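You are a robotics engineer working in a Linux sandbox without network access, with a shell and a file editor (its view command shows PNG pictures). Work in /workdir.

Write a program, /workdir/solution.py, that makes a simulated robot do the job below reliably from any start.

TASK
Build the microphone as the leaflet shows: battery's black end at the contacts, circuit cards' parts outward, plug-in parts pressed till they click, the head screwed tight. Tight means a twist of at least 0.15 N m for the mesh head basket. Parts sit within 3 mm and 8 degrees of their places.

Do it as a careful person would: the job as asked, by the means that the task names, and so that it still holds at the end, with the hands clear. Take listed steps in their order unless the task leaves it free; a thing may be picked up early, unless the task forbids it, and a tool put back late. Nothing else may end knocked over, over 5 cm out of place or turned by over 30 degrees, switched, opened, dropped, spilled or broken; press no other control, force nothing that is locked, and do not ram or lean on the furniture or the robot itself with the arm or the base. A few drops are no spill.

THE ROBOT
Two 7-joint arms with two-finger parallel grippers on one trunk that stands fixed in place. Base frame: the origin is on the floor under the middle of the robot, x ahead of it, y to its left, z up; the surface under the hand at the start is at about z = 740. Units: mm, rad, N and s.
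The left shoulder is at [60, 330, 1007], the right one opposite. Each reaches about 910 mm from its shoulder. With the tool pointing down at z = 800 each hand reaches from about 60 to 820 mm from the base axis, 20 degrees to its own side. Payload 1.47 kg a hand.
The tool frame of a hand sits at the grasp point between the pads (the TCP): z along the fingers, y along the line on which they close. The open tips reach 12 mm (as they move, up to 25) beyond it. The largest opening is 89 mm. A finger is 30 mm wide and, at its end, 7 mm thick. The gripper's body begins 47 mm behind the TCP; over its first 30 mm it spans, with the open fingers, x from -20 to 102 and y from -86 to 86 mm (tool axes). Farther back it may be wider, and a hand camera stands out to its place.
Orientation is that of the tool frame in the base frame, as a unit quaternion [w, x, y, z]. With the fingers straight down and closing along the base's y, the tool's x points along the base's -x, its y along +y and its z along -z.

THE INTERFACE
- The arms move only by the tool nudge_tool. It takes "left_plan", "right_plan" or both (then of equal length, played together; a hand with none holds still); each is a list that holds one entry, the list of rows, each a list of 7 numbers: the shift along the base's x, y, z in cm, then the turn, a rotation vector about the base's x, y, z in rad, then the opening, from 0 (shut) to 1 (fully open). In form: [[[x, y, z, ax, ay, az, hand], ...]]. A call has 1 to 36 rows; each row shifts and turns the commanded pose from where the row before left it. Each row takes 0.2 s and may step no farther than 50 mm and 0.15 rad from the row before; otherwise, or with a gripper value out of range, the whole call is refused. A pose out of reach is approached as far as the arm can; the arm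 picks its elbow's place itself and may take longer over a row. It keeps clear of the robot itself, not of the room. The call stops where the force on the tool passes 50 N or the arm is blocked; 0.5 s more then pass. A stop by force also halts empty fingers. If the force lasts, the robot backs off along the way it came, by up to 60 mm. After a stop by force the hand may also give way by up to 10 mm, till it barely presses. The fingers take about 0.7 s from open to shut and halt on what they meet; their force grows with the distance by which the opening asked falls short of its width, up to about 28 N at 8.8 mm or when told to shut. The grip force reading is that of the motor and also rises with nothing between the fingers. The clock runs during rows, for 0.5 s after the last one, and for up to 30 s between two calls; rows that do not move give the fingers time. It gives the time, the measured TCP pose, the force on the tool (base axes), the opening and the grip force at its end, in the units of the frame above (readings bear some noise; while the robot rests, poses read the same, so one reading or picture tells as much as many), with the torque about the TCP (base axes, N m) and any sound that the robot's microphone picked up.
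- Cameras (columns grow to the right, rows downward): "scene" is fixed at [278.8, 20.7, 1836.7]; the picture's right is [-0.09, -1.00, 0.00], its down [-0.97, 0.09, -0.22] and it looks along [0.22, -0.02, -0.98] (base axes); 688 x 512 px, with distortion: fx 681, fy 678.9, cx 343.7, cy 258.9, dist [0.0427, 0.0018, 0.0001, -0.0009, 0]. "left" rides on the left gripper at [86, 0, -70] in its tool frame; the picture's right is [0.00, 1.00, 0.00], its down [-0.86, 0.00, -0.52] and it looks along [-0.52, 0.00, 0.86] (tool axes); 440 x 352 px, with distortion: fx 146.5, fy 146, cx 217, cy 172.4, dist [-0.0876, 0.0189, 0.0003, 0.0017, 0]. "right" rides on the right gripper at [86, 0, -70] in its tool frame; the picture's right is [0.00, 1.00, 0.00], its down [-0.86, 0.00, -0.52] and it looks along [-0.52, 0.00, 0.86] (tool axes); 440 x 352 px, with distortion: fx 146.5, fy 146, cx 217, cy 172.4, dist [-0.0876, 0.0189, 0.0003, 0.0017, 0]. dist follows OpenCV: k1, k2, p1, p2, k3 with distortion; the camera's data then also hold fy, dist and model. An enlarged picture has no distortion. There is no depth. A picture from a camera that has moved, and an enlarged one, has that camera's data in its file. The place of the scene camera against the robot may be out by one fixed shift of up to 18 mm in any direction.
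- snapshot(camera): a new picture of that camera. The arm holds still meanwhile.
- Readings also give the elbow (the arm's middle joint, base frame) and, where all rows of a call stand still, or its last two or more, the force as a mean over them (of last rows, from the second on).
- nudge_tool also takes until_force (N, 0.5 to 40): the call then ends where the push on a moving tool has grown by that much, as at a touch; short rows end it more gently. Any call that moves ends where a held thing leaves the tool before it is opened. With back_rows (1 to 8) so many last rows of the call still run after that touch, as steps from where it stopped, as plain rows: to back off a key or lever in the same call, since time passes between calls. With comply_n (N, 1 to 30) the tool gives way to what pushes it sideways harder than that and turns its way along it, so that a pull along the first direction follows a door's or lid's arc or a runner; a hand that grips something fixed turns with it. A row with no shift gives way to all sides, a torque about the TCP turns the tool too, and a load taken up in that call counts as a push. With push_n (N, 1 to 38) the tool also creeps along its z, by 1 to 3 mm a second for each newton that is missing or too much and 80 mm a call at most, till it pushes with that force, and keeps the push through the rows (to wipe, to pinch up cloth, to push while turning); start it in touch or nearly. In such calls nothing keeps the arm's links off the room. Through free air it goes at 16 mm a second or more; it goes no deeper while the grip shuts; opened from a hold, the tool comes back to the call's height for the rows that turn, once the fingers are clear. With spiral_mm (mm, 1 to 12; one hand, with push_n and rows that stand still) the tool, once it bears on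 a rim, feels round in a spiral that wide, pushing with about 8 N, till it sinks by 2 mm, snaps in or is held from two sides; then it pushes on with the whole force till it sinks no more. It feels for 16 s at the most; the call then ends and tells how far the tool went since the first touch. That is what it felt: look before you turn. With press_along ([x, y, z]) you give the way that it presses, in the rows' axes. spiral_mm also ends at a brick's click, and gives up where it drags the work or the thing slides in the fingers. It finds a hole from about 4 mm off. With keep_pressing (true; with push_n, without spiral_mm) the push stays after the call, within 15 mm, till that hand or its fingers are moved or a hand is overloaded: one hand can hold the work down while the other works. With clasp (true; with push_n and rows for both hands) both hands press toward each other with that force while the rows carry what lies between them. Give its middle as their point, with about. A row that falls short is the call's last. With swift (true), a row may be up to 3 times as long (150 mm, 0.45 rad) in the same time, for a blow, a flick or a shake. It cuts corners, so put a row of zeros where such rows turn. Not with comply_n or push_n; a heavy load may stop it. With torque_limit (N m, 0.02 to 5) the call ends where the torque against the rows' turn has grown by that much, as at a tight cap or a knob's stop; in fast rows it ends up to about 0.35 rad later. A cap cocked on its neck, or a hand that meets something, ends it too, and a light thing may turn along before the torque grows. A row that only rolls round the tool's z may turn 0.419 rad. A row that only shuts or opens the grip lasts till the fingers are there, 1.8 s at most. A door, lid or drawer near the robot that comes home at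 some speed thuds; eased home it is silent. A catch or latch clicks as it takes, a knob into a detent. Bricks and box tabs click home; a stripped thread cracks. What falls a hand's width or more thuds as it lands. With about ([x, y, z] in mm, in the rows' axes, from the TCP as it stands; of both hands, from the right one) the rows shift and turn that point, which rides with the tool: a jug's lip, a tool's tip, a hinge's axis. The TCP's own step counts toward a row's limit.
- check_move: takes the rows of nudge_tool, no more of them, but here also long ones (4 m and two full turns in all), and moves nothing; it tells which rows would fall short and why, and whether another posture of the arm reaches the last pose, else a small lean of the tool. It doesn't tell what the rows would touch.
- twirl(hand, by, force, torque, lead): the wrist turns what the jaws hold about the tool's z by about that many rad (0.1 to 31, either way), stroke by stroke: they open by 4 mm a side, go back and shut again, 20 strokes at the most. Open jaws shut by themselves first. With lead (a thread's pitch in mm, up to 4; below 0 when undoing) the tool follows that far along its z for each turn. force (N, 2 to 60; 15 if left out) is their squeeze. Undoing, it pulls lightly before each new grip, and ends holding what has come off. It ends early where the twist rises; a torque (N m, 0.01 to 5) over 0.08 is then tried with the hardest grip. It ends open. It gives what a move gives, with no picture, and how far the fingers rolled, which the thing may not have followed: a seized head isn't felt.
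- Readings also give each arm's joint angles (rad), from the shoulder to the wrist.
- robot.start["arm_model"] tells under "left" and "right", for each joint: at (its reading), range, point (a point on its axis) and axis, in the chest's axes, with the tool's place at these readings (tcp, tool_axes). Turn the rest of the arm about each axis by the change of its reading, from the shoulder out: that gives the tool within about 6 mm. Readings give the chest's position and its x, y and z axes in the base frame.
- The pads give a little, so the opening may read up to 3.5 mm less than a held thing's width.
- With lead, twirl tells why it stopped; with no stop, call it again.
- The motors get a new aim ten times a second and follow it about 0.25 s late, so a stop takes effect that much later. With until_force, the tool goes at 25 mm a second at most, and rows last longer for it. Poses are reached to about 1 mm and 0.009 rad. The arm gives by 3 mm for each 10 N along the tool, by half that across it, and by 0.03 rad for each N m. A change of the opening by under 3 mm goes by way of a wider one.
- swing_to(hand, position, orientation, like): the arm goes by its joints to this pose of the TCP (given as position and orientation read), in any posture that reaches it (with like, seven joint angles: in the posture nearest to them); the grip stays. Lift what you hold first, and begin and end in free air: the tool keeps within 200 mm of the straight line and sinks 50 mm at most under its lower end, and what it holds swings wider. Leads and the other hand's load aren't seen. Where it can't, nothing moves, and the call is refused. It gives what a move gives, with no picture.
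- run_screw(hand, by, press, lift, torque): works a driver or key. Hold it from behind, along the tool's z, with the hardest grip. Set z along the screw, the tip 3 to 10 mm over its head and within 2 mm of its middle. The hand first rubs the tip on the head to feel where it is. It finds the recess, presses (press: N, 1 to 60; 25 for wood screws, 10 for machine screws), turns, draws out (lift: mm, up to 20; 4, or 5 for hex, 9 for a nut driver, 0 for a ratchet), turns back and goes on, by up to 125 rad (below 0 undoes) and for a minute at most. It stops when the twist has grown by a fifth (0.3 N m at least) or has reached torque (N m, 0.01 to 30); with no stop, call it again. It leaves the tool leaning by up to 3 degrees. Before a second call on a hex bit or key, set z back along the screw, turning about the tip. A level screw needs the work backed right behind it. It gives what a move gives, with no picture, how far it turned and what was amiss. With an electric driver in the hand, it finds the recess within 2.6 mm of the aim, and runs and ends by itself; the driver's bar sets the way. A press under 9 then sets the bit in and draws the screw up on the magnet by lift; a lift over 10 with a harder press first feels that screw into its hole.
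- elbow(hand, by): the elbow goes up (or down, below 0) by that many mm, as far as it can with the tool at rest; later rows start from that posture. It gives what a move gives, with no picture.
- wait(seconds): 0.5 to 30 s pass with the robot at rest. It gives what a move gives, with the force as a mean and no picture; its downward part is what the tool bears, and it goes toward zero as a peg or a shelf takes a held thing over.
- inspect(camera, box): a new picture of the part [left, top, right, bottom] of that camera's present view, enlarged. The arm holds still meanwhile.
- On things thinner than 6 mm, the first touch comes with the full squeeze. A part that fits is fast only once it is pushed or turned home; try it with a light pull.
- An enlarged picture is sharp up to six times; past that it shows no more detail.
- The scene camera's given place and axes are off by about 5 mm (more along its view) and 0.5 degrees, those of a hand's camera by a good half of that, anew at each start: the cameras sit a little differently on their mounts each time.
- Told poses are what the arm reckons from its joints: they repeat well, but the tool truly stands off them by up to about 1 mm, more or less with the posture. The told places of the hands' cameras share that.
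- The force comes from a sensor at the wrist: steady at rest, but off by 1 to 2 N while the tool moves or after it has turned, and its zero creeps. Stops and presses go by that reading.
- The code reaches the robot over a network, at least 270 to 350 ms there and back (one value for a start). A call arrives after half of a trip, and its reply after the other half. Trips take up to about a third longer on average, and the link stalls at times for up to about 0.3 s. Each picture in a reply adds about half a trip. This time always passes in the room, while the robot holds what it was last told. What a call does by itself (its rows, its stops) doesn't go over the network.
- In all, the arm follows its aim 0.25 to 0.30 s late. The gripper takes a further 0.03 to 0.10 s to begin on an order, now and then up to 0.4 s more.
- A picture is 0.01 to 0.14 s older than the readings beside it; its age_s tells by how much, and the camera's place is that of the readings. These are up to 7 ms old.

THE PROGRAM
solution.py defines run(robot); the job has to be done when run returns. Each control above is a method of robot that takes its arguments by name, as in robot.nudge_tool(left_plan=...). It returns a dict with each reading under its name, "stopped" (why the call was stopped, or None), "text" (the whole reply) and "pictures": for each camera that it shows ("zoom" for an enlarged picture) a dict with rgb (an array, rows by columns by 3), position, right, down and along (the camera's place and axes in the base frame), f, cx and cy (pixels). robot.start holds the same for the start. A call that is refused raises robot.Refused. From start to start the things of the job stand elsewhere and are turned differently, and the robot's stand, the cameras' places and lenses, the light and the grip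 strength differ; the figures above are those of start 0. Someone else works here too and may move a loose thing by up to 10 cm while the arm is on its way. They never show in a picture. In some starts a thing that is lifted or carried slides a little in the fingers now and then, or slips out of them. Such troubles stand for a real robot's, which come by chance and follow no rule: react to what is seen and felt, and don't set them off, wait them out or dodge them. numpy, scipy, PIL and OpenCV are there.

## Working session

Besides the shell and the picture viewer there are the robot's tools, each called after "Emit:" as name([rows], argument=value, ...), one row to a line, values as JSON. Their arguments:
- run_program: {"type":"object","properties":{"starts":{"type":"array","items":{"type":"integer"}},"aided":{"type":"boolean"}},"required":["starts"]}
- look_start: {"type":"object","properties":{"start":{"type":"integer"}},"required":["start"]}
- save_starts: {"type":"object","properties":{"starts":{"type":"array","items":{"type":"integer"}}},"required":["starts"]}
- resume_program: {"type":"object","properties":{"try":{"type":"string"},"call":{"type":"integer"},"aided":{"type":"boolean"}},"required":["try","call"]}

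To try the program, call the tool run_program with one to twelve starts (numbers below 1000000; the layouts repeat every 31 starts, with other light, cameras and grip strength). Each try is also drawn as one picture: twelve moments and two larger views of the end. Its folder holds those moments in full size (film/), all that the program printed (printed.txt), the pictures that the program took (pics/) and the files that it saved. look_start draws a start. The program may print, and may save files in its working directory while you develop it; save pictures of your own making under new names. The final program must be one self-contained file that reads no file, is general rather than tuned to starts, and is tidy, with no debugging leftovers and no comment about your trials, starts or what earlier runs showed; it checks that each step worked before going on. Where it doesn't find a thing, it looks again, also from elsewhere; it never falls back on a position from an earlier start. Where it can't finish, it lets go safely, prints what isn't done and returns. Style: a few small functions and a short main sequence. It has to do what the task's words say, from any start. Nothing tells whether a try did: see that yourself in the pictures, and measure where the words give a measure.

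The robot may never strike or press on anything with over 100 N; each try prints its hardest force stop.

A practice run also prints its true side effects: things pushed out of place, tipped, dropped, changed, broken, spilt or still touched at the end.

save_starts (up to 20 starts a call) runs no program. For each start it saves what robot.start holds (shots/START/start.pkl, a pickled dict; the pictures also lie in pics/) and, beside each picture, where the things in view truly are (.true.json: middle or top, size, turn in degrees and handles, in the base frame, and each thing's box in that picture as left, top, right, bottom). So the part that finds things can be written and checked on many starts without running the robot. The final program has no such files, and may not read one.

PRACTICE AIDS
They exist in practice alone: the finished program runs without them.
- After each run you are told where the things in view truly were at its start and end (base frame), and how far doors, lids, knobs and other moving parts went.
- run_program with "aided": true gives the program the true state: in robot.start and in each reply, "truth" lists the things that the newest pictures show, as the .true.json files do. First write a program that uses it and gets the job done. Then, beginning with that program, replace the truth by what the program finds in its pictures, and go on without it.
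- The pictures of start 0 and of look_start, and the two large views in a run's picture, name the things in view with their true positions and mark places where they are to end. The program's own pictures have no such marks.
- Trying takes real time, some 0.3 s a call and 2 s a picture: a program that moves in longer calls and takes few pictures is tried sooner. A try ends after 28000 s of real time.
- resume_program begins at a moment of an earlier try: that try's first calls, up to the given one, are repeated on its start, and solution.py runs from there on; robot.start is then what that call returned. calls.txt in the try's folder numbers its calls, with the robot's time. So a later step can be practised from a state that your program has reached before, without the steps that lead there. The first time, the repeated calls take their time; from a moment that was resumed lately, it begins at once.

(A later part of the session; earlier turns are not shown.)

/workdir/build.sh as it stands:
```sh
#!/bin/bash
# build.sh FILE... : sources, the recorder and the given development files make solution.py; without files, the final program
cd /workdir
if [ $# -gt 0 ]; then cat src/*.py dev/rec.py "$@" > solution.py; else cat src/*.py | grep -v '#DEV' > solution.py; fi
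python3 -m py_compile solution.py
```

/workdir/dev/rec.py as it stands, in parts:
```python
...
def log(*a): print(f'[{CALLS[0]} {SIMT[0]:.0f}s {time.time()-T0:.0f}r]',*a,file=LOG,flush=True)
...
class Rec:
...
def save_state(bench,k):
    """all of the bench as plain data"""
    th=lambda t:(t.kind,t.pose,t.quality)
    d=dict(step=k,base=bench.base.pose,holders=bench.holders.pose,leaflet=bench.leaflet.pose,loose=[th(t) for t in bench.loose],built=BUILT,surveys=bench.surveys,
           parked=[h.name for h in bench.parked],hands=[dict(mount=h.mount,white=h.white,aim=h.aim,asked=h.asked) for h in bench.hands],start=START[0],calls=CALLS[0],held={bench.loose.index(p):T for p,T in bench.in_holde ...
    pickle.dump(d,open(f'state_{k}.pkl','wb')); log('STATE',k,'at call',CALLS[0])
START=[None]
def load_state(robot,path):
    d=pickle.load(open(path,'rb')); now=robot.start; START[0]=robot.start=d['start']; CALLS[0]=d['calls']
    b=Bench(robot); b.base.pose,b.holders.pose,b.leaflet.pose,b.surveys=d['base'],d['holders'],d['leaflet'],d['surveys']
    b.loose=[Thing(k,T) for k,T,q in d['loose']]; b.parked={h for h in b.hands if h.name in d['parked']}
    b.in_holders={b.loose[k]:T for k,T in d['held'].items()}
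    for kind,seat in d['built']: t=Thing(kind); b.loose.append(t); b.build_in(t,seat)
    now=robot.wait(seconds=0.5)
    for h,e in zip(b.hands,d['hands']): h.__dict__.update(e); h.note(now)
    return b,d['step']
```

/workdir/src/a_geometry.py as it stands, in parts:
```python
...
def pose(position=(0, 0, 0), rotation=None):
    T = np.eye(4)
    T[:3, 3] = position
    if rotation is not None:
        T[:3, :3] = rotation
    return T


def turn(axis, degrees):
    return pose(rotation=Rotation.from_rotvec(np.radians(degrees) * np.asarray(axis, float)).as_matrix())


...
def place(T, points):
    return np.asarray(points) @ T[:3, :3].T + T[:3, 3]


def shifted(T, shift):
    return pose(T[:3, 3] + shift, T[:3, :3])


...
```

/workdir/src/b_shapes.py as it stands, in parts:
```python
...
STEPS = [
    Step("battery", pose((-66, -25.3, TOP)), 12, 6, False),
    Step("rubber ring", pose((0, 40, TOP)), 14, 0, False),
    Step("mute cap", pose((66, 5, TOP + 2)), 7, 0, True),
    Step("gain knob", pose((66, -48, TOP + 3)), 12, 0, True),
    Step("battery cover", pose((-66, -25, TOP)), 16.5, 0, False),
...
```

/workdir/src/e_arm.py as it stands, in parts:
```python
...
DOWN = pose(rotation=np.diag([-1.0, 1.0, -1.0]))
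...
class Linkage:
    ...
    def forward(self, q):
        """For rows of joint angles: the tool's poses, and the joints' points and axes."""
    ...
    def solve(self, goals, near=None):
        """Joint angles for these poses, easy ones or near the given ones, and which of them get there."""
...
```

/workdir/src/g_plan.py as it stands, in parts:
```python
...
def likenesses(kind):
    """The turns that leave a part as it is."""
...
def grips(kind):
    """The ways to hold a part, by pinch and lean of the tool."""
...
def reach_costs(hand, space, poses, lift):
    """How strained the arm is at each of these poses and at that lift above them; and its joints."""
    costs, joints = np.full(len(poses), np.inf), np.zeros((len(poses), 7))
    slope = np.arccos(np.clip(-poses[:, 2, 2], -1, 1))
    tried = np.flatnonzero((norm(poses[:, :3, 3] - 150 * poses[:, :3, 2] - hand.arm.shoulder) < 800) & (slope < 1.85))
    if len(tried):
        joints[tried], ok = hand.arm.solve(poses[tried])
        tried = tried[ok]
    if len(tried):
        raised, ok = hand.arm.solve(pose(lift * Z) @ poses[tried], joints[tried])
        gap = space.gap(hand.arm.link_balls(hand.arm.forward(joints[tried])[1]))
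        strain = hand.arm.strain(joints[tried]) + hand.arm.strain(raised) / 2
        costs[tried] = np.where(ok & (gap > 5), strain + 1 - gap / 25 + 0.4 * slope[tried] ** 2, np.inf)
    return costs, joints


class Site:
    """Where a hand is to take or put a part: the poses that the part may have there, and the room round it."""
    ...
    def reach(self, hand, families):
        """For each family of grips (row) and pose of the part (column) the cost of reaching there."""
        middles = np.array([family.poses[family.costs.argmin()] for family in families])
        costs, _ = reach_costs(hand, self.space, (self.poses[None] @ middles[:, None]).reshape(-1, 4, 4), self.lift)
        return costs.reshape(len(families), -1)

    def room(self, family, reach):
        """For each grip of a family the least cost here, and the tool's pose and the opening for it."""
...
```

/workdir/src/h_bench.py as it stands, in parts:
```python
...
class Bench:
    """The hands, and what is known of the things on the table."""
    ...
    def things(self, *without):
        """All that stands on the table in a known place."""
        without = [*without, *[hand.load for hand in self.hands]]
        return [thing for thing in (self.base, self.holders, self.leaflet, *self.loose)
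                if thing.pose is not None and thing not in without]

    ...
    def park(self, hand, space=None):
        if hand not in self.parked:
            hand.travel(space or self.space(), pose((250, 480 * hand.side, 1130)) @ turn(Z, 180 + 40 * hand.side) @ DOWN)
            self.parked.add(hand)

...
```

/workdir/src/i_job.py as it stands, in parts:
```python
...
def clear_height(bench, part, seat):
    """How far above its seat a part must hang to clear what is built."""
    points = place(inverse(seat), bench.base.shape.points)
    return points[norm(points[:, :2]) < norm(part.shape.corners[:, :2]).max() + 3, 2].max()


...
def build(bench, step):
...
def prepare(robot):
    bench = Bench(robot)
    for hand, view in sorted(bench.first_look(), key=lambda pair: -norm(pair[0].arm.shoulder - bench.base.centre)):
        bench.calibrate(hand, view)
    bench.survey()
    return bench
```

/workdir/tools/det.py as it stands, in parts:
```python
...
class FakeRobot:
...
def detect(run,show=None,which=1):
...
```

```bash
cd /workdir && export OMP_NUM_THREADS=1 OPENBLAS_NUM_THREADS=1 && cat > /tmp/p0.py <<'E'
__name__='x'
exec(open('/workdir/tools/det.py').read())
b,hv=detect('runs/013_start0','view/d0.png')
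part=b.loose[0]; step=STEPS[0]
space,likes=b.space(part),likenesses(part.kind)
print(sp(part.pose), sp(b.base.pose))
for t in b.things(part):
    d=cKDTree(place(t.pose,t.shape.points)).query(place(part.pose,part.shape.points))[0].min()
    if d<80: print(t.kind,d,sp(t.pose))
seat=shifted(b.base.pose@step.seat,step.drop*Z)
sites=[Site(space, part.pose @ likes, 45, (20, 12, 6)),Site(space, seat @ likes[:24], clear_height(b, part, step.seat) - step.drop + 15, (8,))] if 0 else None
exec(open('/workdir/src/i_job.py').read())
sites=[Site(space, part.pose @ likes, 45, (20, 12, 6)),Site(space, seat @ likes[:24], clear_height(b, part, step.seat) - step.drop + 15, (8,))]
fams=grips('battery')
for h in b.hands:
    rs=[s.reach(h,fams) for s in sites]
    for f,*rows in zip(fams,*rs):
        out=[]
        for s,r in zip(sites,rows):
            out.append((float(r.min().round(2)), float((s.room(f,r)[0]+f.costs).min().round(2)) if np.isfinite(r.min()) else None))
        print(h.name,f.poses[0][:3,2],f.poses[0][:3,0],out)
E
python3 /tmp/p0.py
```

```text
0 survey battery 0.64 rubber ring 0.73 mute cap 0.74 gain knob 0.61 battery cover 0.68 frame 0.46 tube 0.56 deck 0.79 (BAD e2 t180) saddle 0.77 capsule 0.54 basket 0.46 (BAD e6 t2) 47s
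(341.59,240.36,749.18) yaw -82.00 z(-0.010,-0.009,1.00) (497.62,-9.09,748.14) yaw -90.28 z(0.005,-0.009,1.00)
holders 55.07136195595418 (479.77,-8.95,749.20) yaw -89.79 z(0.000,0.000,1.00)
gain knob 65.4184070659606 (383.41,154.78,749.22) yaw -0.29 z(-0.006,-0.000,1.00)
frame 67.74606762064654 (526.36,181.45,767.53) yaw 84.19 z(-0.999,0.054,0.01)
left [ 0.   -0.97  0.26] [-0.    0.26  0.97] [(inf, None), (inf, None)]
left [ 0.   -0.97  0.26] [-0.   -0.26 -0.97] [(inf, None), (inf, None)]
left [ 0. -1. -0.] [-0. -0.  1.] [(inf, None), (inf, None)]
left [ 0. -1. -0.] [-0.  0. -1.] [(inf, None), (inf, None)]
left [ 0.   -0.97 -0.26] [-0.   -0.26  0.97] [(2.41, inf), (inf, None)]
left [ 0.   -0.97 -0.26] [-0.    0.26 -0.97] [(0.67, inf), (inf, None)]
left [ 0.   -0.87 -0.5 ] [-0.   -0.5   0.87] [(1.93, 4.68), (inf, None)]
left [ 0.   -0.87 -0.5 ] [-0.    0.5  -0.87] [(0.43, inf), (inf, None)]
left [ 0.   -0.71 -0.71] [-0.   -0.71  0.71] [(1.74, 3.11), (1.73, 3.36)]
left [ 0.   -0.71 -0.71] [-0.    0.71 -0.71] [(0.24, 5.35), (0.25, inf)]
left [ 0.   -0.5  -0.87] [-0.   -0.87  0.5 ] [(1.6, 2.48), (1.6, 2.87)]
left [ 0.   -0.5  -0.87] [-0.    0.87 -0.5 ] [(0.11, 0.98), (0.11, 2.34)]
left [ 0.   -0.26 -0.97] [-0.   -0.97  0.26] [(1.43, 1.88), (1.52, 2.47)]
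left [ 0.   -0.26 -0.97] [-0.    0.97 -0.26] [(0.09, 0.53), (0.03, 0.98)]
left [ 0.  0. -1.] [-0. -1.  0.] [(2.0, 2.28), (0.7, 2.0)]
left [ 0.  0. -1.] [-0.  1.  0.] [(0.69, 0.98), (0.0, 1.3)]
left [ 0.    0.26 -0.97] [-0.   -0.97 -0.26] [(1.14, 1.61), (0.03, 1.37)]
left [ 0.    0.26 -0.97] [-0.    0.97  0.26] [(1.14, 1.61), (0.03, 1.37)]
left [ 0.    0.5  -0.87] [-0.   -0.87 -0.5 ] [(1.54, 2.48), (0.11, 1.43)]
left [ 0.    0.5  -0.87] [-0.    0.87  0.5 ] [(1.54, 2.48), (0.11, 1.43)]
left [ 0.    0.71 -0.71] [-0.   -0.71 -0.71] [(1.75, 3.54), (0.24, 2.08)]
left [ 0.    0.71 -0.71] [-0.    0.71  0.71] [(inf, None), (0.49, 2.33)]
left [ 0.    0.87 -0.5 ] [-0.   -0.5  -0.87] [(inf, None), (0.43, inf)]
left [ 0.    0.87 -0.5 ] [-0.    0.5   0.87] [(3.19, 4.81), (1.84, 4.1)]
left [ 0.    0.97 -0.26] [-0.   -0.26 -0.97] [(inf, None), (0.68, inf)]
left [ 0.    0.97 -0.26] [-0.    0.26  0.97] [(3.02, inf), (2.14, inf)]
left [ 0.  1. -0.] [-0. -0. -1.] [(1.87, inf), (0.98, inf)]
left [ 0.  1. -0.] [-0.  0.  1.] [(inf, None), (2.54, inf)]
left [0.   0.97 0.26] [-0.    0.26 -0.97] [(inf, None), (inf, None)]
left [0.   0.97 0.26] [-0.   -0.26  0.97] [(inf, None), (inf, None)]
right [ 0.   -0.97  0.26] [-0.    0.26  0.97] [(inf, None), (inf, None)]
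right [ 0.   -0.97  0.26] [-0.   -0.26 -0.97] [(inf, None), (inf, None)]
right [ 0. -1. -0.] [-0. -0.  1.] [(inf, None), (inf, None)]
right [ 0. -1. -0.] [-0.  0. -1.] [(inf, None), (inf, None)]
right [ 0.   -0.97 -0.26] [-0.   -0.26  0.97] [(inf, None), (inf, None)]
right [ 0.   -0.97 -0.26] [-0.    0.26 -0.97] [(inf, None), (inf, None)]
right [ 0.   -0.87 -0.5 ] [-0.   -0.5   0.87] [(inf, None), (inf, None)]
right [ 0.   -0.87 -0.5 ] [-0.    0.5  -0.87] [(inf, None), (inf, None)]
right [ 0.   -0.71 -0.71] [-0.   -0.71  0.71] [(inf, None), (inf, None)]
right [ 0.   -0.71 -0.71] [-0.    0.71 -0.71] [(inf, None), (inf, None)]
right [ 0.   -0.5  -0.87] [-0.   -0.87  0.5 ] [(1.56, 2.44), (1.01, 2.28)]
right [ 0.   -0.5  -0.87] [-0.    0.87 -0.5 ] [(1.49, 2.37), (0.11, 2.34)]
right [ 0.   -0.26 -0.97] [-0.   -0.97  0.26] [(0.06, 0.51), (0.68, 1.63)]
right [ 0.   -0.26 -0.97] [-0.    0.97 -0.26] [(0.03, 0.47), (0.03, 0.98)]
right [ 0.  0. -1.] [-0. -1.  0.] [(0.0, 0.29), (0.16, 1.46)]
right [ 0.  0. -1.] [-0.  1.  0.] [(0.0, 0.29), (0.0, 1.3)]
right [ 0.    0.26 -0.97] [-0.   -0.97 -0.26] [(0.03, 0.5), (0.03, 1.37)]
right [ 0.    0.26 -0.97] [-0.    0.97  0.26] [(0.03, 0.5), (0.03, 1.37)]
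right [ 0.    0.5  -0.87] [-0.   -0.87 -0.5 ] [(0.11, 1.05), (0.11, 1.43)]
right [ 0.    0.5  -0.87] [-0.    0.87  0.5 ] [(0.11, 1.05), (0.11, 1.43)]
right [ 0.    0.71 -0.71] [-0.   -0.71 -0.71] [(0.25, 2.04), (0.24, 2.08)]
right [ 0.    0.71 -0.71] [-0.    0.71  0.71] [(0.25, 1.68), (0.25, 2.09)]
right [ 0.    0.87 -0.5 ] [-0.   -0.5  -0.87] [(0.45, inf), (0.43, inf)]
right [ 0.    0.87 -0.5 ] [-0.    0.5   0.87] [(0.66, 2.28), (1.37, 3.63)]
right [ 0.    0.97 -0.26] [-0.   -0.26 -0.97] [(0.7, inf), (0.68, inf)]
right [ 0.    0.97 -0.26] [-0.    0.26  0.97] [(1.6, inf), (2.12, inf)]
right [ 0.  1. -0.] [-0. -0. -1.] [(1.3, inf), (0.98, inf)]
right [ 0.  1. -0.] [-0.  0.  1.] [(2.74, inf), (2.44, inf)]
right [0.   0.97 0.26] [-0.    0.26 -0.97] [(inf, None), (inf, None)]
right [0.   0.97 0.26] [-0.   -0.26  0.97] [(inf, None), (inf, None)]
```

```bash
cd /workdir && cp -r src /tmp/src_bak2 && cat > dev/exp2.py <<'E'
def run(robot):
    robot=Rec(robot)
    try:
        if RESUME: bench,first=load_state(robot,RESUME)
        else: START[0]={k:v for k,v in robot.start.items() if k!='truth'}; bench,first=prepare(robot),0
        for k,step in list(enumerate(STEPS))[first:UPTO]:
            save_state(bench,k)
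            for tries in range(3):
                try: build(bench,step); break
                except Setback as e:
                    log('SETBACK',e)
                    if tries==2 or any(h.load for h in bench.hands): raise
        for h in bench.hands: bench.park(h)
    except Exception as e: log(traceback.format_exc()[-1500:]); print('FAILED',repr(e)[:200])
RESUME=None; UPTO=15
E
./build.sh dev/exp2.py
```

```text
(no output)
```

Emit:
run_program(starts=[4,0], aided=true)

```text
start 4: the program ran to its end; ended at 339 s after 215 calls; force stops 0; side effects: none; picture: runs/014_start4/film.png
truly, at the start (base frame, mm): microphone desk base middle [550.0, -60.0, 768.0], turned -90.0 degrees; rubber damping ring middle [681.0, 29.0, 756.0], turned -124.0 degrees; preamp circuit card middle [631.0, 200.0, 780.0], turned -90.0 degrees; preamp circuit card middle [631.0, 275.0, 780.0], turned -90.0 degrees; microphone body tube middle [389.0, 312.0, 785.0], turned -124.0 degrees; brass trim ring middle [535.0, -245.0, 765.0], turned -90.0 degrees; nine volt battery middle [576.0, 158.0, 758.0], turned -166.0 degrees; microphone frame middle [343.0, 207.0, 796.0], turned -172.0 degrees; capsule deck middle [384.0, 79.0, 758.0], turned -15.0 degrees; capsule saddle middle [643.0, 316.0, 761.0], turned 25.0 degrees; microphone capsule middle [680.0, 205.0, 754.0], turned 137.0 degrees; mesh head basket middle [452.0, -258.0, 785.0], turned -107.0 degrees; battery cover middle [426.0, 167.0, 760.0], turned 129.0 degrees; gain knob middle [331.0, -155.0, 749.0], turned 116.0 degrees; mute button cap middle [532.0, -448.0, 756.0], turned 123.0 degrees; pop filter middle [595.0, -380.0, 850.0], turned -90.0 degrees
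truly, at the end (base frame, mm): microphone desk base middle [550.0, -60.0, 768.0], turned -90.0 degrees; rubber damping ring middle [590.0, -59.0, 780.0], turned -155.0 degrees; preamp circuit card middle [631.0, 200.0, 780.0], turned -90.0 degrees; preamp circuit card middle [631.0, 275.0, 780.0], turned -90.0 degrees; microphone body tube middle [389.0, 312.0, 785.0], turned -124.0 degrees; brass trim ring middle [535.0, -245.0, 765.0], turned -90.0 degrees; nine volt battery middle [525.0, 6.0, 782.0], turned -91.0 degrees; microphone frame middle [343.0, 207.0, 796.0], turned -172.0 degrees; capsule deck middle [384.0, 79.0, 758.0], turned -15.0 degrees; capsule saddle middle [643.0, 316.0, 761.0], turned 25.0 degrees; microphone capsule middle [680.0, 205.0, 754.0], turned 137.0 degrees; mesh head basket middle [452.0, -258.0, 785.0], turned -107.0 degrees; battery cover middle [426.0, 167.0, 760.0], turned 129.0 degrees; gain knob middle [331.0, -155.0, 749.0], turned 116.0 degrees; mute button cap middle [555.0, -126.0, 783.0], turned 180.0 degrees; pop filter middle [595.0, -380.0, 850.0], turned -90.0 degrees
FAILED Setback('no hand can bring the gain knob to its place')

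start 0: the program ran to its end; ended at 333 s after 206 calls; force stops 0; side effects: none; picture: runs/014_start0/film.png
truly, at the start (base frame, mm): microphone desk base middle [500.0, -10.0, 768.0], turned -90.0 degrees; rubber damping ring middle [308.0, 77.0, 754.0], turned 61.0 degrees; preamp circuit card middle [581.0, 250.0, 780.0], turned -90.0 degrees; preamp circuit card middle [581.0, 325.0, 780.0], turned -90.0 degrees; microphone body tube middle [644.0, 73.0, 785.0], turned -28.0 degrees; brass trim ring middle [485.0, -195.0, 765.0], turned -90.0 degrees; nine volt battery middle [343.0, 239.0, 758.0], turned -82.0 degrees; microphone frame middle [473.0, 184.0, 771.0], turned -78.0 degrees; capsule deck middle [504.0, 329.0, 758.0], turned -23.0 degrees; capsule saddle middle [643.0, 302.0, 761.0], turned 135.0 degrees; microphone capsule middle [349.0, 0.0, 754.0], turned -88.0 degrees; mesh head basket middle [625.0, -208.0, 785.0], turned 132.0 degrees; battery cover middle [308.0, 369.0, 759.0], turned -52.0 degrees; gain knob middle [386.0, 154.0, 758.0], turned -176.0 degrees; mute button cap middle [297.0, 0.0, 747.0], turned -103.0 degrees; pop filter middle [545.0, -330.0, 850.0], turned -90.0 degrees
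truly, at the end (base frame, mm): microphone desk base middle [500.0, -10.0, 768.0], turned -90.0 degrees; rubber damping ring middle [540.0, -10.0, 780.0], turned 100.0 degrees; preamp circuit card middle [581.0, 250.0, 780.0], turned -90.0 degrees; preamp circuit card middle [581.0, 325.0, 780.0], turned -90.0 degrees; microphone body tube middle [644.0, 73.0, 785.0], turned -28.0 degrees; brass trim ring middle [485.0, -195.0, 765.0], turned -90.0 degrees; nine volt battery middle [474.0, 56.0, 782.0], turned -90.0 degrees; microphone frame middle [473.0, 184.0, 771.0], turned -78.0 degrees; capsule deck middle [504.0, 329.0, 758.0], turned -23.0 degrees; capsule saddle middle [643.0, 302.0, 761.0], turned 135.0 degrees; microphone capsule middle [349.0, 0.0, 754.0], turned -88.0 degrees; mesh head basket middle [625.0, -208.0, 785.0], turned 132.0 degrees; battery cover middle [308.0, 369.0, 759.0], turned -52.0 degrees; gain knob middle [452.0, -76.0, 785.0], turned -57.0 degrees; mute button cap middle [505.0, -76.0, 783.0], turned -91.0 degrees; pop filter middle [545.0, -330.0, 850.0], turned -90.0 degrees
FAILED Setback('the right hand does not get there: it found no way there; nothing moved')
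```

```bash
cd /workdir && for s in 4 0; do cut -c1-260 runs/014_start$s/log.txt | grep -v "arrive miss\|^  \|^left_" ; done
```

```text
[36 8s 37r] base found 0.817881083138174 (546.5,-59.3,747.9) yaw -89.8 z(0.004,0.015,1.00)
[43 54s 50r] calib left base 4 (550.7,-59.2,747.9) yaw -89.9 z(-0.003,-0.001,1.00) [ 3.84  1.73 -3.99 -0.05 -0.1  -0.16]
[50 75s 63r] calib right base 4 (549.3,-59.7,748.5) yaw -90.0 z(0.000,0.001,1.00) [-0.3   2.54 -0.71  0.12  0.19  0.28]
[87 87s 89r] survey base 0.75 mat (529.3,-59.0,749.2) yaw -90.1 z(0.000,0.000,1.00)
[87 87s 125r] survey battery 0.48 (BAD e4 t8) rubber ring 0.81 mute cap 0.82 gain knob 0.53 (BAD e0 t179) battery cover 0.90 frame 0.59 tube 0.68 deck 0.83 saddle 0.82 capsule 0.63 basket 0.36 (BAD e7 t0)
[87 87s 125r] STATE 0 at call 87
[87 87s 126r] ===== battery left 1.0 26.4 [ 0.   -9.69 10.76] lean 15 46.4
[92 144s 144r] examine battery ['0/0.00'] (576.7,157.7,749.1) yaw -165.7 z(-0.006,0.007,1.00) [-0.71  0.64  3.4   6.97  2.51 -1.46]
[92 144s 144r] SETBACK the battery is not where it was seen
[128 153s 173r] survey base 0.77 mat (529.9,-58.4,749.2) yaw -90.0 z(0.000,0.000,1.00)
[128 153s 192r] survey battery 0.73 rubber ring 0.82 mute cap 0.83 gain knob 0.50 (BAD e520 t80) battery cover 0.78 frame 0.42 tube 0.26 deck 0.79 saddle 0.85 capsule 0.63 basket 0.47 (BAD e7 t1)
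[128 153s 193r] ===== battery left 1.4 26.4 [0.  5.5 9.5] lean 0 46.4
[133 202s 210r] examine battery ['3385/0.71', '3385/0.71', '855/0.33', '1546/0.36', '801/0.31', '460/0.13'] (580.6,232.3,748.4) yaw -165.7 z(-0.005,0.016,1.00) [ 0.69 -0.57 -1.51  1.82 -5.78  0.19]
[133 202s 211r] ===== battery left 1.3 26.4 [ 0.  -2.   9.5] lean 0 46.4
[137 209s 217r] examine battery ['3144/0.65', '3144/0.65', '381/0.11', '364/0.10', '1483/0.37', '1270/0.39'] (580.4,232.4,748.9) yaw -165.5 z(-0.009,0.017,1.00) [-0.22  0.13  0.56 -0.08 -0.2   0.19]
[140 216s 222r] at part [-0.74 -1.17  1.1 ] [ 0.  -0.1  0. ]
[143 219s 226r] hold [0.8 0.8] 26.5 [ 0.16 -0.    0.21 -0.03  0.07  0.07] [ 0.14 -0.    0.25 -0.03  0.09  0.07]
[150 227s 236r] hold [0.74 0.74] 26.5 [-0.03 -0.03 -0.06  0.03  0.42  0.04] [ 0.   -0.03 -0.09  0.04  0.51  0.04]
[150 227s 236r] refit base 0.7951686038351833 [ 0.85  0.63 -0.72  0.37 -0.04  0.04]
[150 227s 236r]     local (0.7412266249953935, 473.96877132555187) [-0.14 -0.6  -0.09] (550.0,-59.7,747.7) yaw -90.0 z(-0.001,-0.005,1.00)
[156 236s 242r] touch: left -2.2 of 6.0 [ 0.2  0.1 -0.2]
[156 236s 242r] pushed: left -2.2 [ 0.2  0.1 -0.2] [ 0.51  0.14  3.85  0.17 -0.22 -0.05]
[160 239s 245r] SEAT battery 0.75 [ 0.1  -0.32  0.39 -0.2  -1.55 -0.58] TRUE off [0.35 0.   1.8 ] yaw -1 tilt 0 foot 25
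[160 239s 245r] STATE 1 at call 160
[160 239s 260r] ===== rubber ring left 1.1 43.7 [0. 0. 4.] lean 0 63.7
[164 261s 271r] examine rubber ring ['4674/0.74', '4673/0.74'] (681.2,29.8,749.5) yaw 0.6 z(0.008,0.001,1.00) [ 0.14 -1.47  0.37 -0.17  0.23  0.  ]
[169 269s 275r] at part [0.23 0.13 0.25] [ 0.1 -0.1  0. ]
[172 273s 279r] hold [0.86 0.86] 43.2 [0.44 0.06 0.48 0.08 0.67 0.02] [0.55 0.06 0.39 0.08 0.74 0.02]
[179 279s 286r] hold [0.88 0.89] 43.2 [ 0.06 -0.02  0.06  0.09  0.11 -0.05] [ 0.26 -0.01 -0.14  0.1   0.19 -0.05]
[179 279s 286r] refit base 0.5585190731570143 [ 0.9  -0.4   0.7  -0.33 -0.2  -0.07]
[179 279s 286r]     local (0.667599946086668, 336.56012229599827) [-0.63  0.21 -0.62] (550.4,-59.5,747.7) yaw -90.1 z(-0.005,-0.000,1.00)
[182 285s 290r] touch: left 1.0 of 14.0 [-0.8  0.9  2.6]
[183 287s 293r]    push 20 {}  [-8.2  5.5 19.2]
[183 287s 293r] pushed: left -0.5 [-8.2  5.5 19.2] [ 0.43 -0.4  -0.48  0.13 -0.28  0.24]
[187 291s 298r] SEAT rubber ring 0.88 [ 0.26 -0.07  1.18 -0.66  0.3  -0.08] TRUE off [0.  1.  1.5] yaw -35 tilt 0 foot 25
[187 291s 298r] STATE 2 at call 187
[187 291s 299r] ===== mute cap right 0.6 17.8 [ 0.   -0.02  7.32] lean 15 37.8
[192 305s 307r] examine mute cap ['1095/0.56', '1094/0.56', '715/0.39', '606/0.29', '814/0.37', '421/0.21'] (532.0,-447.3,748.9) yaw 34.8 z(0.006,-0.001,1.00) [ 0.18 -1.04 -0.51  0.35 -0.12  1.99]
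[194 310s 309r] at part [ 0.18 -0.36  0.33] [-0.1  0.2  0.3]
[197 313s 312r] hold [0.91 0.92] 17.9 [-0.29  0.06 -0.34 -0.17  0.15  0.02] [-0.19  0.06 -0.48 -0.17  0.42  0.02]
[204 322s 324r] hold [0.97 0.97] 17.9 [-0.07 -0.01 -0.08 -0.01 -0.04  0.03] [-0.03 -0.01 -0.13 -0.01  0.    0.04]
[204 322s 324r] refit base 0.5350080269081668 [-0.15 -0.54  1.45 -0.25  0.03  0.01]
[204 322s 324r]     local (0.549140645321581, 197.6444984800566) [-0.42  0.43  0.1 ] (549.7,-59.8,749.2) yaw -90.0 z(-0.005,0.006,1.00)
[210 332s 331r]     nudge_tool {'until_force': 4} {'stopped': 'stopped in row 3 (right hand): the force on the tool changed by as much as was asked; the '}
[210 332s 331r] touch: left 0.8 of 7.0 [0.1 0.5 0.9]
[211 334s 335r]     nudge_tool {'push_n': 20.0, 'press_along': [0, 0, -1]} {'heard': 'snap'}
[211 334s 335r]    push 20 {}  [-9.8 -3.2 20.2]
[211 334s 335r] pushed: left -0.8 [-9.8 -3.2 20.2] [ 0.46  0.29 -0.79  0.28  0.04  0.47]
[215 338s 339r] SEAT mute cap 0.97 [-0.02 -0.    0.42 -0.21  0.18 -0.1 ] TRUE off [0.   0.   1.65] yaw 0 tilt 0 foot 27
[215 338s 339r] STATE 3 at call 215
[215 338s 342r] SETBACK no hand can bring the gain knob to its place
[215 338s 345r] SETBACK no hand can bring the gain knob to its place
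[215 338s 347r] SETBACK no hand can bring the gain knob to its place
[215 338s 347r] Traceback (most recent call last):
<run_path>.Setback: no hand can bring the gain knob to its place

[36 8s 37r] base found 0.8184838985699634 (496.5,-8.1,747.6) yaw -90.2 z(0.003,-0.010,1.00)
[43 50s 50r] calib left base 4 (500.3,-9.5,747.5) yaw -90.1 z(-0.003,-0.004,1.00) [ 3.5   0.33 -0.67 -0.03  0.07  0.06]
[50 69s 61r] calib right base 4 (501.0,-10.1,749.2) yaw -90.6 z(0.001,0.000,1.00) [ 1.11  2.42  0.18 -0.01 -0.43  0.02]
[87 80s 86r] survey base 0.59 mat (479.6,-9.3,749.0) yaw -90.2 z(0.000,-0.000,1.00)
[87 80s 120r] survey battery 0.65 rubber ring 0.75 mute cap 0.74 gain knob 0.60 battery cover 0.68 frame 0.36 tube 0.54 deck 0.59 (BAD e1 t10) saddle 0.77 capsule 0.54 basket 0.45 (BAD e4 t1)
[87 80s 120r] STATE 0 at call 87
[87 80s 121r] ===== battery right 1.0 26.4 [ 0.   -9.69 10.76] lean 15 46.4
[92 136s 139r] examine battery ['2030/0.41', '2030/0.41', '208/0.06', '573/0.13', '183/0.05', '193/0.06'] (345.4,237.9,749.7) yaw -82.1 z(-0.011,-0.004,1.00) [ 1.63 -2.11  0.68 -0.3   0.13 -0.15]
[94 142s 142r] at part [-0.43 -0.21  0.52] [-0.1 -0.3 -0.2]
[97 145s 146r] hold [0.7  0.72] 26.4 [-0.09  0.07  0.22 -0.2  -0.36  0.05] [-0.42  0.07  0.62 -0.19 -0.48  0.04]
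[104 151s 153r] hold [0.69 0.71] 26.4 [-0.01  0.1   0.02 -0.14  0.41 -0.03] [-0.56  0.08  0.01 -0.23 -1.69  0.02]
[104 151s 153r] refit base 0.6877490173937523 [-0.9   0.03 -1.67  0.14 -0.01  0.07]
[104 151s 153r]     local (0.6329330719975546, 527.5104999177771) [-0.28 -0.81 -0.05] (499.8,-10.9,747.5) yaw -90.5 z(0.001,-0.002,1.00)
[108 157s 158r]     nudge_tool {'until_force': 4} {'stopped': 'stopped in row 3 (right hand): the force on the tool changed by as much as was asked; the '}
[108 157s 158r] touch: left 7.7 of 6.0 [ 0.2 -0.1  0.6]
[110 168s 178r]     nudge_tool {'push_n': 10.0, 'press_along': [0, 0, -1], 'spiral_mm': 3} {'stopped': 'stopped in row 8 (right hand): it sank and bears again, or is held from two sides; the com', 'the right tool went since the first touch': [0.3, 1.1, -11.5]}
[110 168s 178r]    push 10 {'spiral_mm': 3} t: 167.9
[110 168s 178r] pushed: left -4.0 [ 0.3 -1.1  1.4] [ 0.85  0.65  1.95 -0.52 -0.64  0.07]
[114 171s 182r] SEAT battery 0.70 [-0.    0.41  1.28 -0.09 -1.02  0.08] TRUE off [-0.65  1.    1.8 ] yaw -0 tilt 0 foot 25
[114 171s 182r] STATE 1 at call 114
[114 171s 192r] ===== rubber ring right 1.1 43.7 [0. 0. 4.] lean 0 63.7
[118 190s 203r] examine rubber ring ['4531/0.71', '4505/0.71', '4536/0.72', '0/0.00', '0/0.00', '0/0.00', '0/0.00', '0/0.00'] (311.2,77.6,747.1) yaw -2.0 z(-0.325,0.002,0.95) [ 1.02 -0.33  0.38 -0.41 -0.11 -0.14]
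[120 194s 204r] at part [ 0.56  0.78 -0.15] [ 0.4  0.5 -0.1]
[123 198s 209r] hold [0.86 0.9 ] 42.9 [-0.09  0.02 -0.4  -0.35  0.79 -0.11] [ 0.27  0.03 -0.78 -0.35  0.9  -0.11]
[131 215s 228r] hold [0.71 0.75] 42.9 [ 0.1  -0.01 -0.12 -0.14  0.21 -0.18] [ 0.52  0.   -0.56 -0.14  0.29 -0.19]
[131 215s 228r] refit base 0.6169405817494126 [ 0.89  1.12  0.33  0.11 -0.14 -0.1 ]
[131 215s 228r]     local (0.6595962709591192, 274.65744345402607) [-0.38  0.28 -0.19] (500.8,-9.1,748.1) yaw -90.6 z(-0.002,-0.006,1.00)
[137 225s 235r]     nudge_tool {'until_force': 4} {'stopped': 'stopped in row 5 (right hand): the force on the tool changed by as much as was asked; the '}
[137 225s 235r] touch: left 0.6 of 14.0 [ 1.1 -0.2  0.9]
[138 227s 239r]    push 20 {}  [-6.5 -5.7 19.1]
[138 227s 239r] pushed: left 0.4 [-6.5 -5.7 19.1] [ 0.13 -0.26  0.42 -0.04  0.32  0.22]
[142 230s 243r] SEAT rubber ring 0.63 [-0.31 -0.16  0.12 -0.   -0.52 -0.02] TRUE off [-1.  -0.   1.5] yaw -35 tilt 0 foot 25
[142 230s 243r] STATE 2 at call 142
[142 230s 244r] ===== mute cap left 0.6 17.8 [0.  4.  5.5] lean 0 37.8
[147 244s 253r] examine mute cap ['1085/0.68', '1085/0.68', '685/0.44', '808/0.50', '845/0.57', '1088/0.69'] (296.9,0.1,739.7) yaw -13.1 z(-0.011,0.003,1.00) [-0.89 -2.78 -0.31 -0.24 -1.1   0.28]
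[149 249s 256r] at part [ 0.13 -0.04 -1.24] [-0.1  0.  -0.1]
[152 252s 259r] hold [0.87 0.88] 18.0 [ 0.12  0.02  0.25 -0.09 -0.68 -0.11] [ 0.04  0.02  0.34 -0.09 -1.2  -0.11]
[159 257s 267r] hold [0.88 0.88] 18.0 [ 0.06  0.02  0.01 -0.11  0.19 -0.14] [ 0.05  0.02  0.02 -0.12  0.4  -0.14]
[159 257s 267r] refit base 0.5258405030678989 [-1.52 -1.32  0.85 -0.18 -0.25  0.19]
[159 257s 267r]     local (0.7355911648795177, 190.88673692632273) [ 0.61 -0.06  0.09] (500.5,-10.0,748.8) yaw -90.3 z(-0.005,-0.004,1.00)
[165 267s 276r]     nudge_tool {'until_force': 4} {'stopped': 'stopped in row 3 (left hand): the force on the tool changed by as much as was asked; the c'}
[165 267s 276r] touch: left 1.1 of 7.0 [0.1 0.  0.5]
[166 269s 279r]     nudge_tool {'push_n': 20.0, 'press_along': [0, 0, -1]} {'heard': 'snap'}
[166 269s 279r]    push 20 {}  [-8.7  8.5 20.1]
[166 269s 279r] pushed: left -0.5 [-8.7  8.5 20.1] [-0.18 -0.04 -0.48 -0.31 -0.09  0.14]
[170 272s 282r] SEAT mute cap 0.86 [ 0.07 -0.05 -0.52 -0.13 -0.21 -0.51] TRUE off [0.   0.   1.65] yaw -1 tilt 0 foot 27
[170 272s 283r] STATE 3 at call 170
[170 272s 289r] ===== gain knob right 0.9 25.3 [0. 0. 3.] lean 0 45.3
[175 292s 300r] examine gain knob ['1714/0.71', '1710/0.71', '1010/0.55', '433/0.24', '517/0.28', '487/0.25'] (387.0,154.2,749.3) yaw 1.2 z(-0.000,-0.010,1.00) [ 1.54 -0.4   0.21  0.64  0.13  0.  ]
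[178 297s 303r] at part [-0.09  0.11 -0.51] [ 0.  -0.1  0. ]
[181 300s 306r] hold [0.7 0.7] 24.9 [ 0.21 -0.08  0.32 -0.09  0.24 -0.1 ] [ 0.02 -0.02  0.63 -0.02  0.8  -0.1 ]
[188 309s 315r] hold [0.85 0.85] 24.9 [ 0.01  0.11  0.08 -0.06  0.05 -0.02] [-0.06  0.1   0.18 -0.06  0.21 -0.02]
[188 309s 315r] refit base 0.6683064852159158 [ 1.81 -1.48 -0.24 -0.27  0.42 -0.22]
[188 309s 315r]     local (0.732225922963271, 223.0507080628447) [ 0.56 -0.04 -0.29] (501.9,-11.1,748.0) yaw -90.4 z(0.006,0.000,1.00)
[194 318s 323r]     nudge_tool {'until_force': 4} {'stopped': 'stopped in row 4 (right hand): the force on the tool changed by as much as was asked; the '}
[194 318s 323r] touch: left 9.4 of 12.0 [-1.2  0.1  0.6]
[196 321s 328r]     nudge_tool {'push_n': 20.0, 'press_along': [0, 0, -1], 'spiral_mm': 3} {'stopped': 'stopped in row 8 (right hand): it sank and bears again, or is held from two sides; the com', 'the right tool went since the first touch': [-0.6, -0.4, -8.6]
[196 321s 328r]    push 20 {'spiral_mm': 3} t: 321.3
[196 321s 328r] pushed: left 0.3 [-1.3 -0.1  0.8] [-0.13  0.01  0.35  0.06 -0.04 -0.66]
[200 324s 331r] SEAT gain knob 0.81 [ 0.36  0.15  1.07 -0.1  -0.24  0.  ] TRUE off [0.   0.   1.15] yaw 3 tilt 0 foot 28
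[200 324s 331r] STATE 4 at call 200
[200 324s 332r] ===== battery cover right 0.7 40.6 [  0.   -13.87  10.25] lean 15 60.6
[201 330s 335r]     nudge_tool {} {'right hand out of reach, approached as far as the arm can': 'row 14 (row 14: the arm would meet the other arm; short by 7.0 mm and 0.017 rad)'}
[201 330s 335r] SETBACK the right hand does not get there: it found no way there; nothing moved
[201 330s 335r] ===== battery cover right 0.7 40.6 [  0.   -13.87  10.25] lean 15 60.6
[202 331s 336r]     nudge_tool {} {'right hand out of reach, approached as far as the arm can': 'row 1 (row 1: the arm would meet the other arm; short by 25.0 mm and 0.0 rad)'}
[202 331s 336r] SETBACK the right hand does not get there: it found no way there; nothing moved
[202 331s 337r] ===== battery cover right 0.7 40.6 [  0.   -13.87  10.25] lean 15 60.6
[203 333s 337r]     nudge_tool {} {'right hand out of reach, approached as far as the arm can': 'row 1 (row 1: the arm would meet the other arm; short by 25.0 mm and 0.0 rad)'}
[203 333s 338r] SETBACK the right hand does not get there: it found no way there; nothing moved
[203 333s 338r] e 1074, in call
Refused: it found no way there; nothing moved

During handling of the above exception, another exception occurred:

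Traceback (most recent call last):
<run_path>.Setback: the right hand does not get there: it found no way there; nothing moved
```

View /workdir/runs/014_start0/film.png

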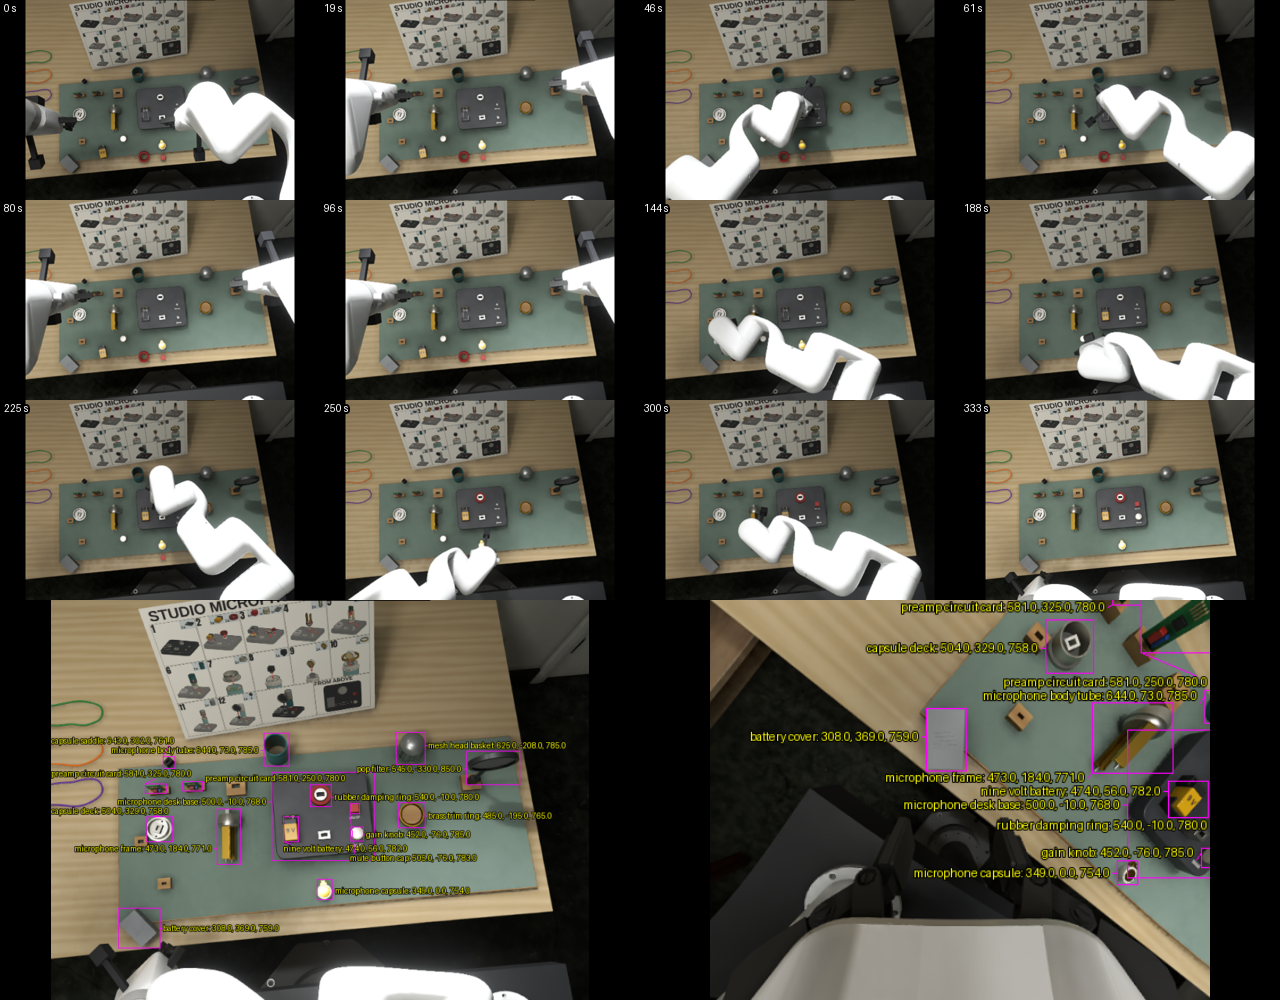

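```bash
cd /workdir && export OMP_NUM_THREADS=1 OPENBLAS_NUM_THREADS=1 && cat > /tmp/p1.py <<'E'
__name__='x'
exec(open('/workdir/tools/det.py').read())
b=Bench(FakeRobot(0))
for h in b.hands:
    print(h.arm.low,h.arm.high); print(h.arm.points)
    for p,yaw in [((250,480),40),((150,650),70),((60,700),90),((200,650),70),((100,620),80)]:
        T=pose((p[0],p[1]*h.side,1130))@turn(Z,180+yaw*h.side)@DOWN
        q,ok=h.arm.solve([T]); print(p,q,ok,h.arm.forward(q)[1][0][[3,5]].ravel())
E
python3 /tmp/p1.py
```

```text
[-2.91 -1.88 -2.91  0.68 -2.91 -1.52 -2.69] [2.91 1.92 2.91 3.02 2.91 2.97 2.69]
[[  60.2  329.9 1006.9]
 [  60.2  329.9 1006.9]
 [ -36.2  438.  1261.6]
 [   9.5  425.4 1284.2]
 [ 329.4  321.9 1385.3]
 [ 329.4  321.9 1385.3]
 [ 400.2  294.4 1288.2]]
(250, 480) [[-0.67 -0.76 -0.    2.2  -0.    1.7   0.03]] [ True] [ -68.11  228.42 1255.54  190.28  432.85 1376.82]
(150, 650) [[-1.3  -0.46 -0.    2.02 -0.    1.59 -0.08]] [ True] [  37.41  248.64 1292.32  129.38  576.76 1376.82]
(60, 700) [[-1.57 -0.34 -0.    1.92  0.    1.57 -0.  ]] [ True] [  60.23  281.21 1300.52   59.97  623.92 1376.82]
(200, 650) [[-1.16 -0.41 -0.    1.97 -0.    1.58  0.06]] [ True] [  32.75  267.05 1296.53  169.49  580.3  1376.82]
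(100, 620) [[-1.43 -0.59 -0.    2.11 -0.    1.63 -0.04]] [ True] [  43.83  210.54 1279.06   89.59  544.63 1376.82]
[-2.91 -1.88 -2.91  0.68 -2.91 -1.52 -2.69] [2.91 1.92 2.91 3.02 2.91 2.97 2.69]
[[  60.2 -330.1 1006.9]
 [  60.2 -330.1 1006.9]
 [  11.2 -374.6 1292.3]
 [  51.4 -343.1 1304.2]
 [ 325.  -128.  1351.4]
 [ 325.  -128.  1351.4]
 [ 384.4  -80.6 1254.4]]
(250, 480) [[-0.67 -0.76 -0.    2.2   0.    1.7   0.03]] [ True] [ -68.22 -228.69 1255.61  190.47 -432.99 1376.84]
(150, 650) [[-1.3  -0.46  0.    2.02  0.    1.59 -0.08]] [ True] [  37.35 -248.75 1292.37  129.5  -576.96 1376.84]
(60, 700) [[-1.57 -0.34  0.    1.92  0.    1.57 -0.  ]] [ True] [  60.21 -281.3  1300.59   60.04 -624.14 1376.84]
(200, 650) [[-1.16 -0.41 -0.    1.97  0.    1.58  0.06]] [ True] [  32.69 -267.19 1296.59  169.62 -580.5  1376.84]
(100, 620) [[-1.43 -0.59  0.    2.11  0.    1.63 -0.04]] [ True] [  43.79 -210.64 1279.1    89.69 -544.85 1376.84]
```

```bash
cd /workdir && python3 - <<'E'
import re
p='src/h_bench.py'; s=open(p).read()
s=s.replace("pose((250, 480 * hand.side, 1130)) @ turn(Z, 180 + 40 * hand.side) @ DOWN","pose((190, 620 * hand.side, 1130)) @ turn(Z, 180 + 65 * hand.side) @ DOWN")
open(p,'w').write(s)
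p='src/g_plan.py'; s=open(p).read()
s=s.replace("""        costs[tried] = np.where(ok & (gap > 5), strain + 1 - gap / 25 + 0.4 * slope[tried] ** 2, np.inf)""","""        across = (np.maximum(-hand.side * poses[tried, 1, 3], 0) / 350) ** 2
        costs[tried] = np.where(ok & (gap > 5), strain + across + 1 - gap / 25 + 0.4 * slope[tried] ** 2, np.inf)""")
open(p,'w').write(s)
p='dev/rec.py'; s=open(p).read()
s=s.replace("b.parked={h for h in b.hands if h.name in d['parked']}","b.parked=set()")
open(p,'w').write(s)
E
sed -i 's#^RESUME=.*#RESUME="/workdir/runs/014_start0/state_4.pkl"; UPTO=15#' dev/exp2.py; ./build.sh dev/exp2.py; grep -n "^ *20[01]\b" runs/014_start0/calls.txt | cut -c1-200
```

```text
200:200 324.7 s inspect
201:201 329.5 s nudge_tool
```

Emit:
resume_program(try="014_start0", call=200, aided=true)

```text
start 0: the program ran to its end; ended at 734 s after 236 calls; force stops 0; side effects: mic capsule is still touched; picture: runs/015_start0/film.png
truly, at the start (base frame, mm): microphone desk base middle [500.0, -10.0, 768.0], turned -90.0 degrees; rubber damping ring middle [308.0, 77.0, 754.0], turned 61.0 degrees; preamp circuit card middle [581.0, 250.0, 780.0], turned -90.0 degrees; preamp circuit card middle [581.0, 325.0, 780.0], turned -90.0 degrees; microphone body tube middle [644.0, 73.0, 785.0], turned -28.0 degrees; brass trim ring middle [485.0, -195.0, 765.0], turned -90.0 degrees; nine volt battery middle [343.0, 239.0, 758.0], turned -82.0 degrees; microphone frame middle [473.0, 184.0, 771.0], turned -78.0 degrees; capsule deck middle [504.0, 329.0, 758.0], turned -23.0 degrees; capsule saddle middle [643.0, 302.0, 761.0], turned 135.0 degrees; microphone capsule middle [349.0, 0.0, 754.0], turned -88.0 degrees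; mesh head basket middle [625.0, -208.0, 785.0], turned 132.0 degrees; battery cover middle [308.0, 369.0, 759.0], turned -52.0 degrees; gain knob middle [386.0, 154.0, 758.0], turned -176.0 degrees; mute button cap middle [297.0, 0.0, 747.0], turned -103.0 degrees; pop filter middle [545.0, -330.0, 850.0], turned -90.0 degrees
truly, at the end (base frame, mm): microphone desk base middle [500.0, -10.0, 768.0], turned -90.0 degrees; rubber damping ring middle [540.0, -10.0, 780.0], turned 100.0 degrees; preamp circuit card middle [533.0, -10.0, 844.0], turned -92.0 degrees; preamp circuit card middle [548.0, -10.0, 844.0], turned 90.0 degrees; microphone body tube middle [541.0, -10.0, 843.0], turned -29.0 degrees; brass trim ring middle [485.0, -195.0, 765.0], turned -90.0 degrees; nine volt battery middle [474.0, 56.0, 782.0], turned -90.0 degrees; microphone frame middle [540.0, -10.0, 831.0], turned 90.0 degrees; capsule deck middle [540.0, -10.0, 889.0], turned -91.0 degrees; capsule saddle middle [540.0, -10.0, 898.0], turned -90.0 degrees; microphone capsule middle [560.0, -239.0, 1274.0], turned -179.0 degrees; mesh head basket middle [625.0, -208.0, 785.0], turned 132.0 degrees; battery cover middle [475.0, 56.0, 785.0], turned 89.0 degrees; gain knob middle [453.0, -76.0, 785.0], turned -57.0 degrees; mute button cap middle [506.0, -76.0, 783.0], turned -91.0 degrees; pop filter middle [545.0, -330.0, 850.0], turned -90.0 degrees
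FAILED Setback('the right hand does not get there: it found no way there; nothing moved')
```

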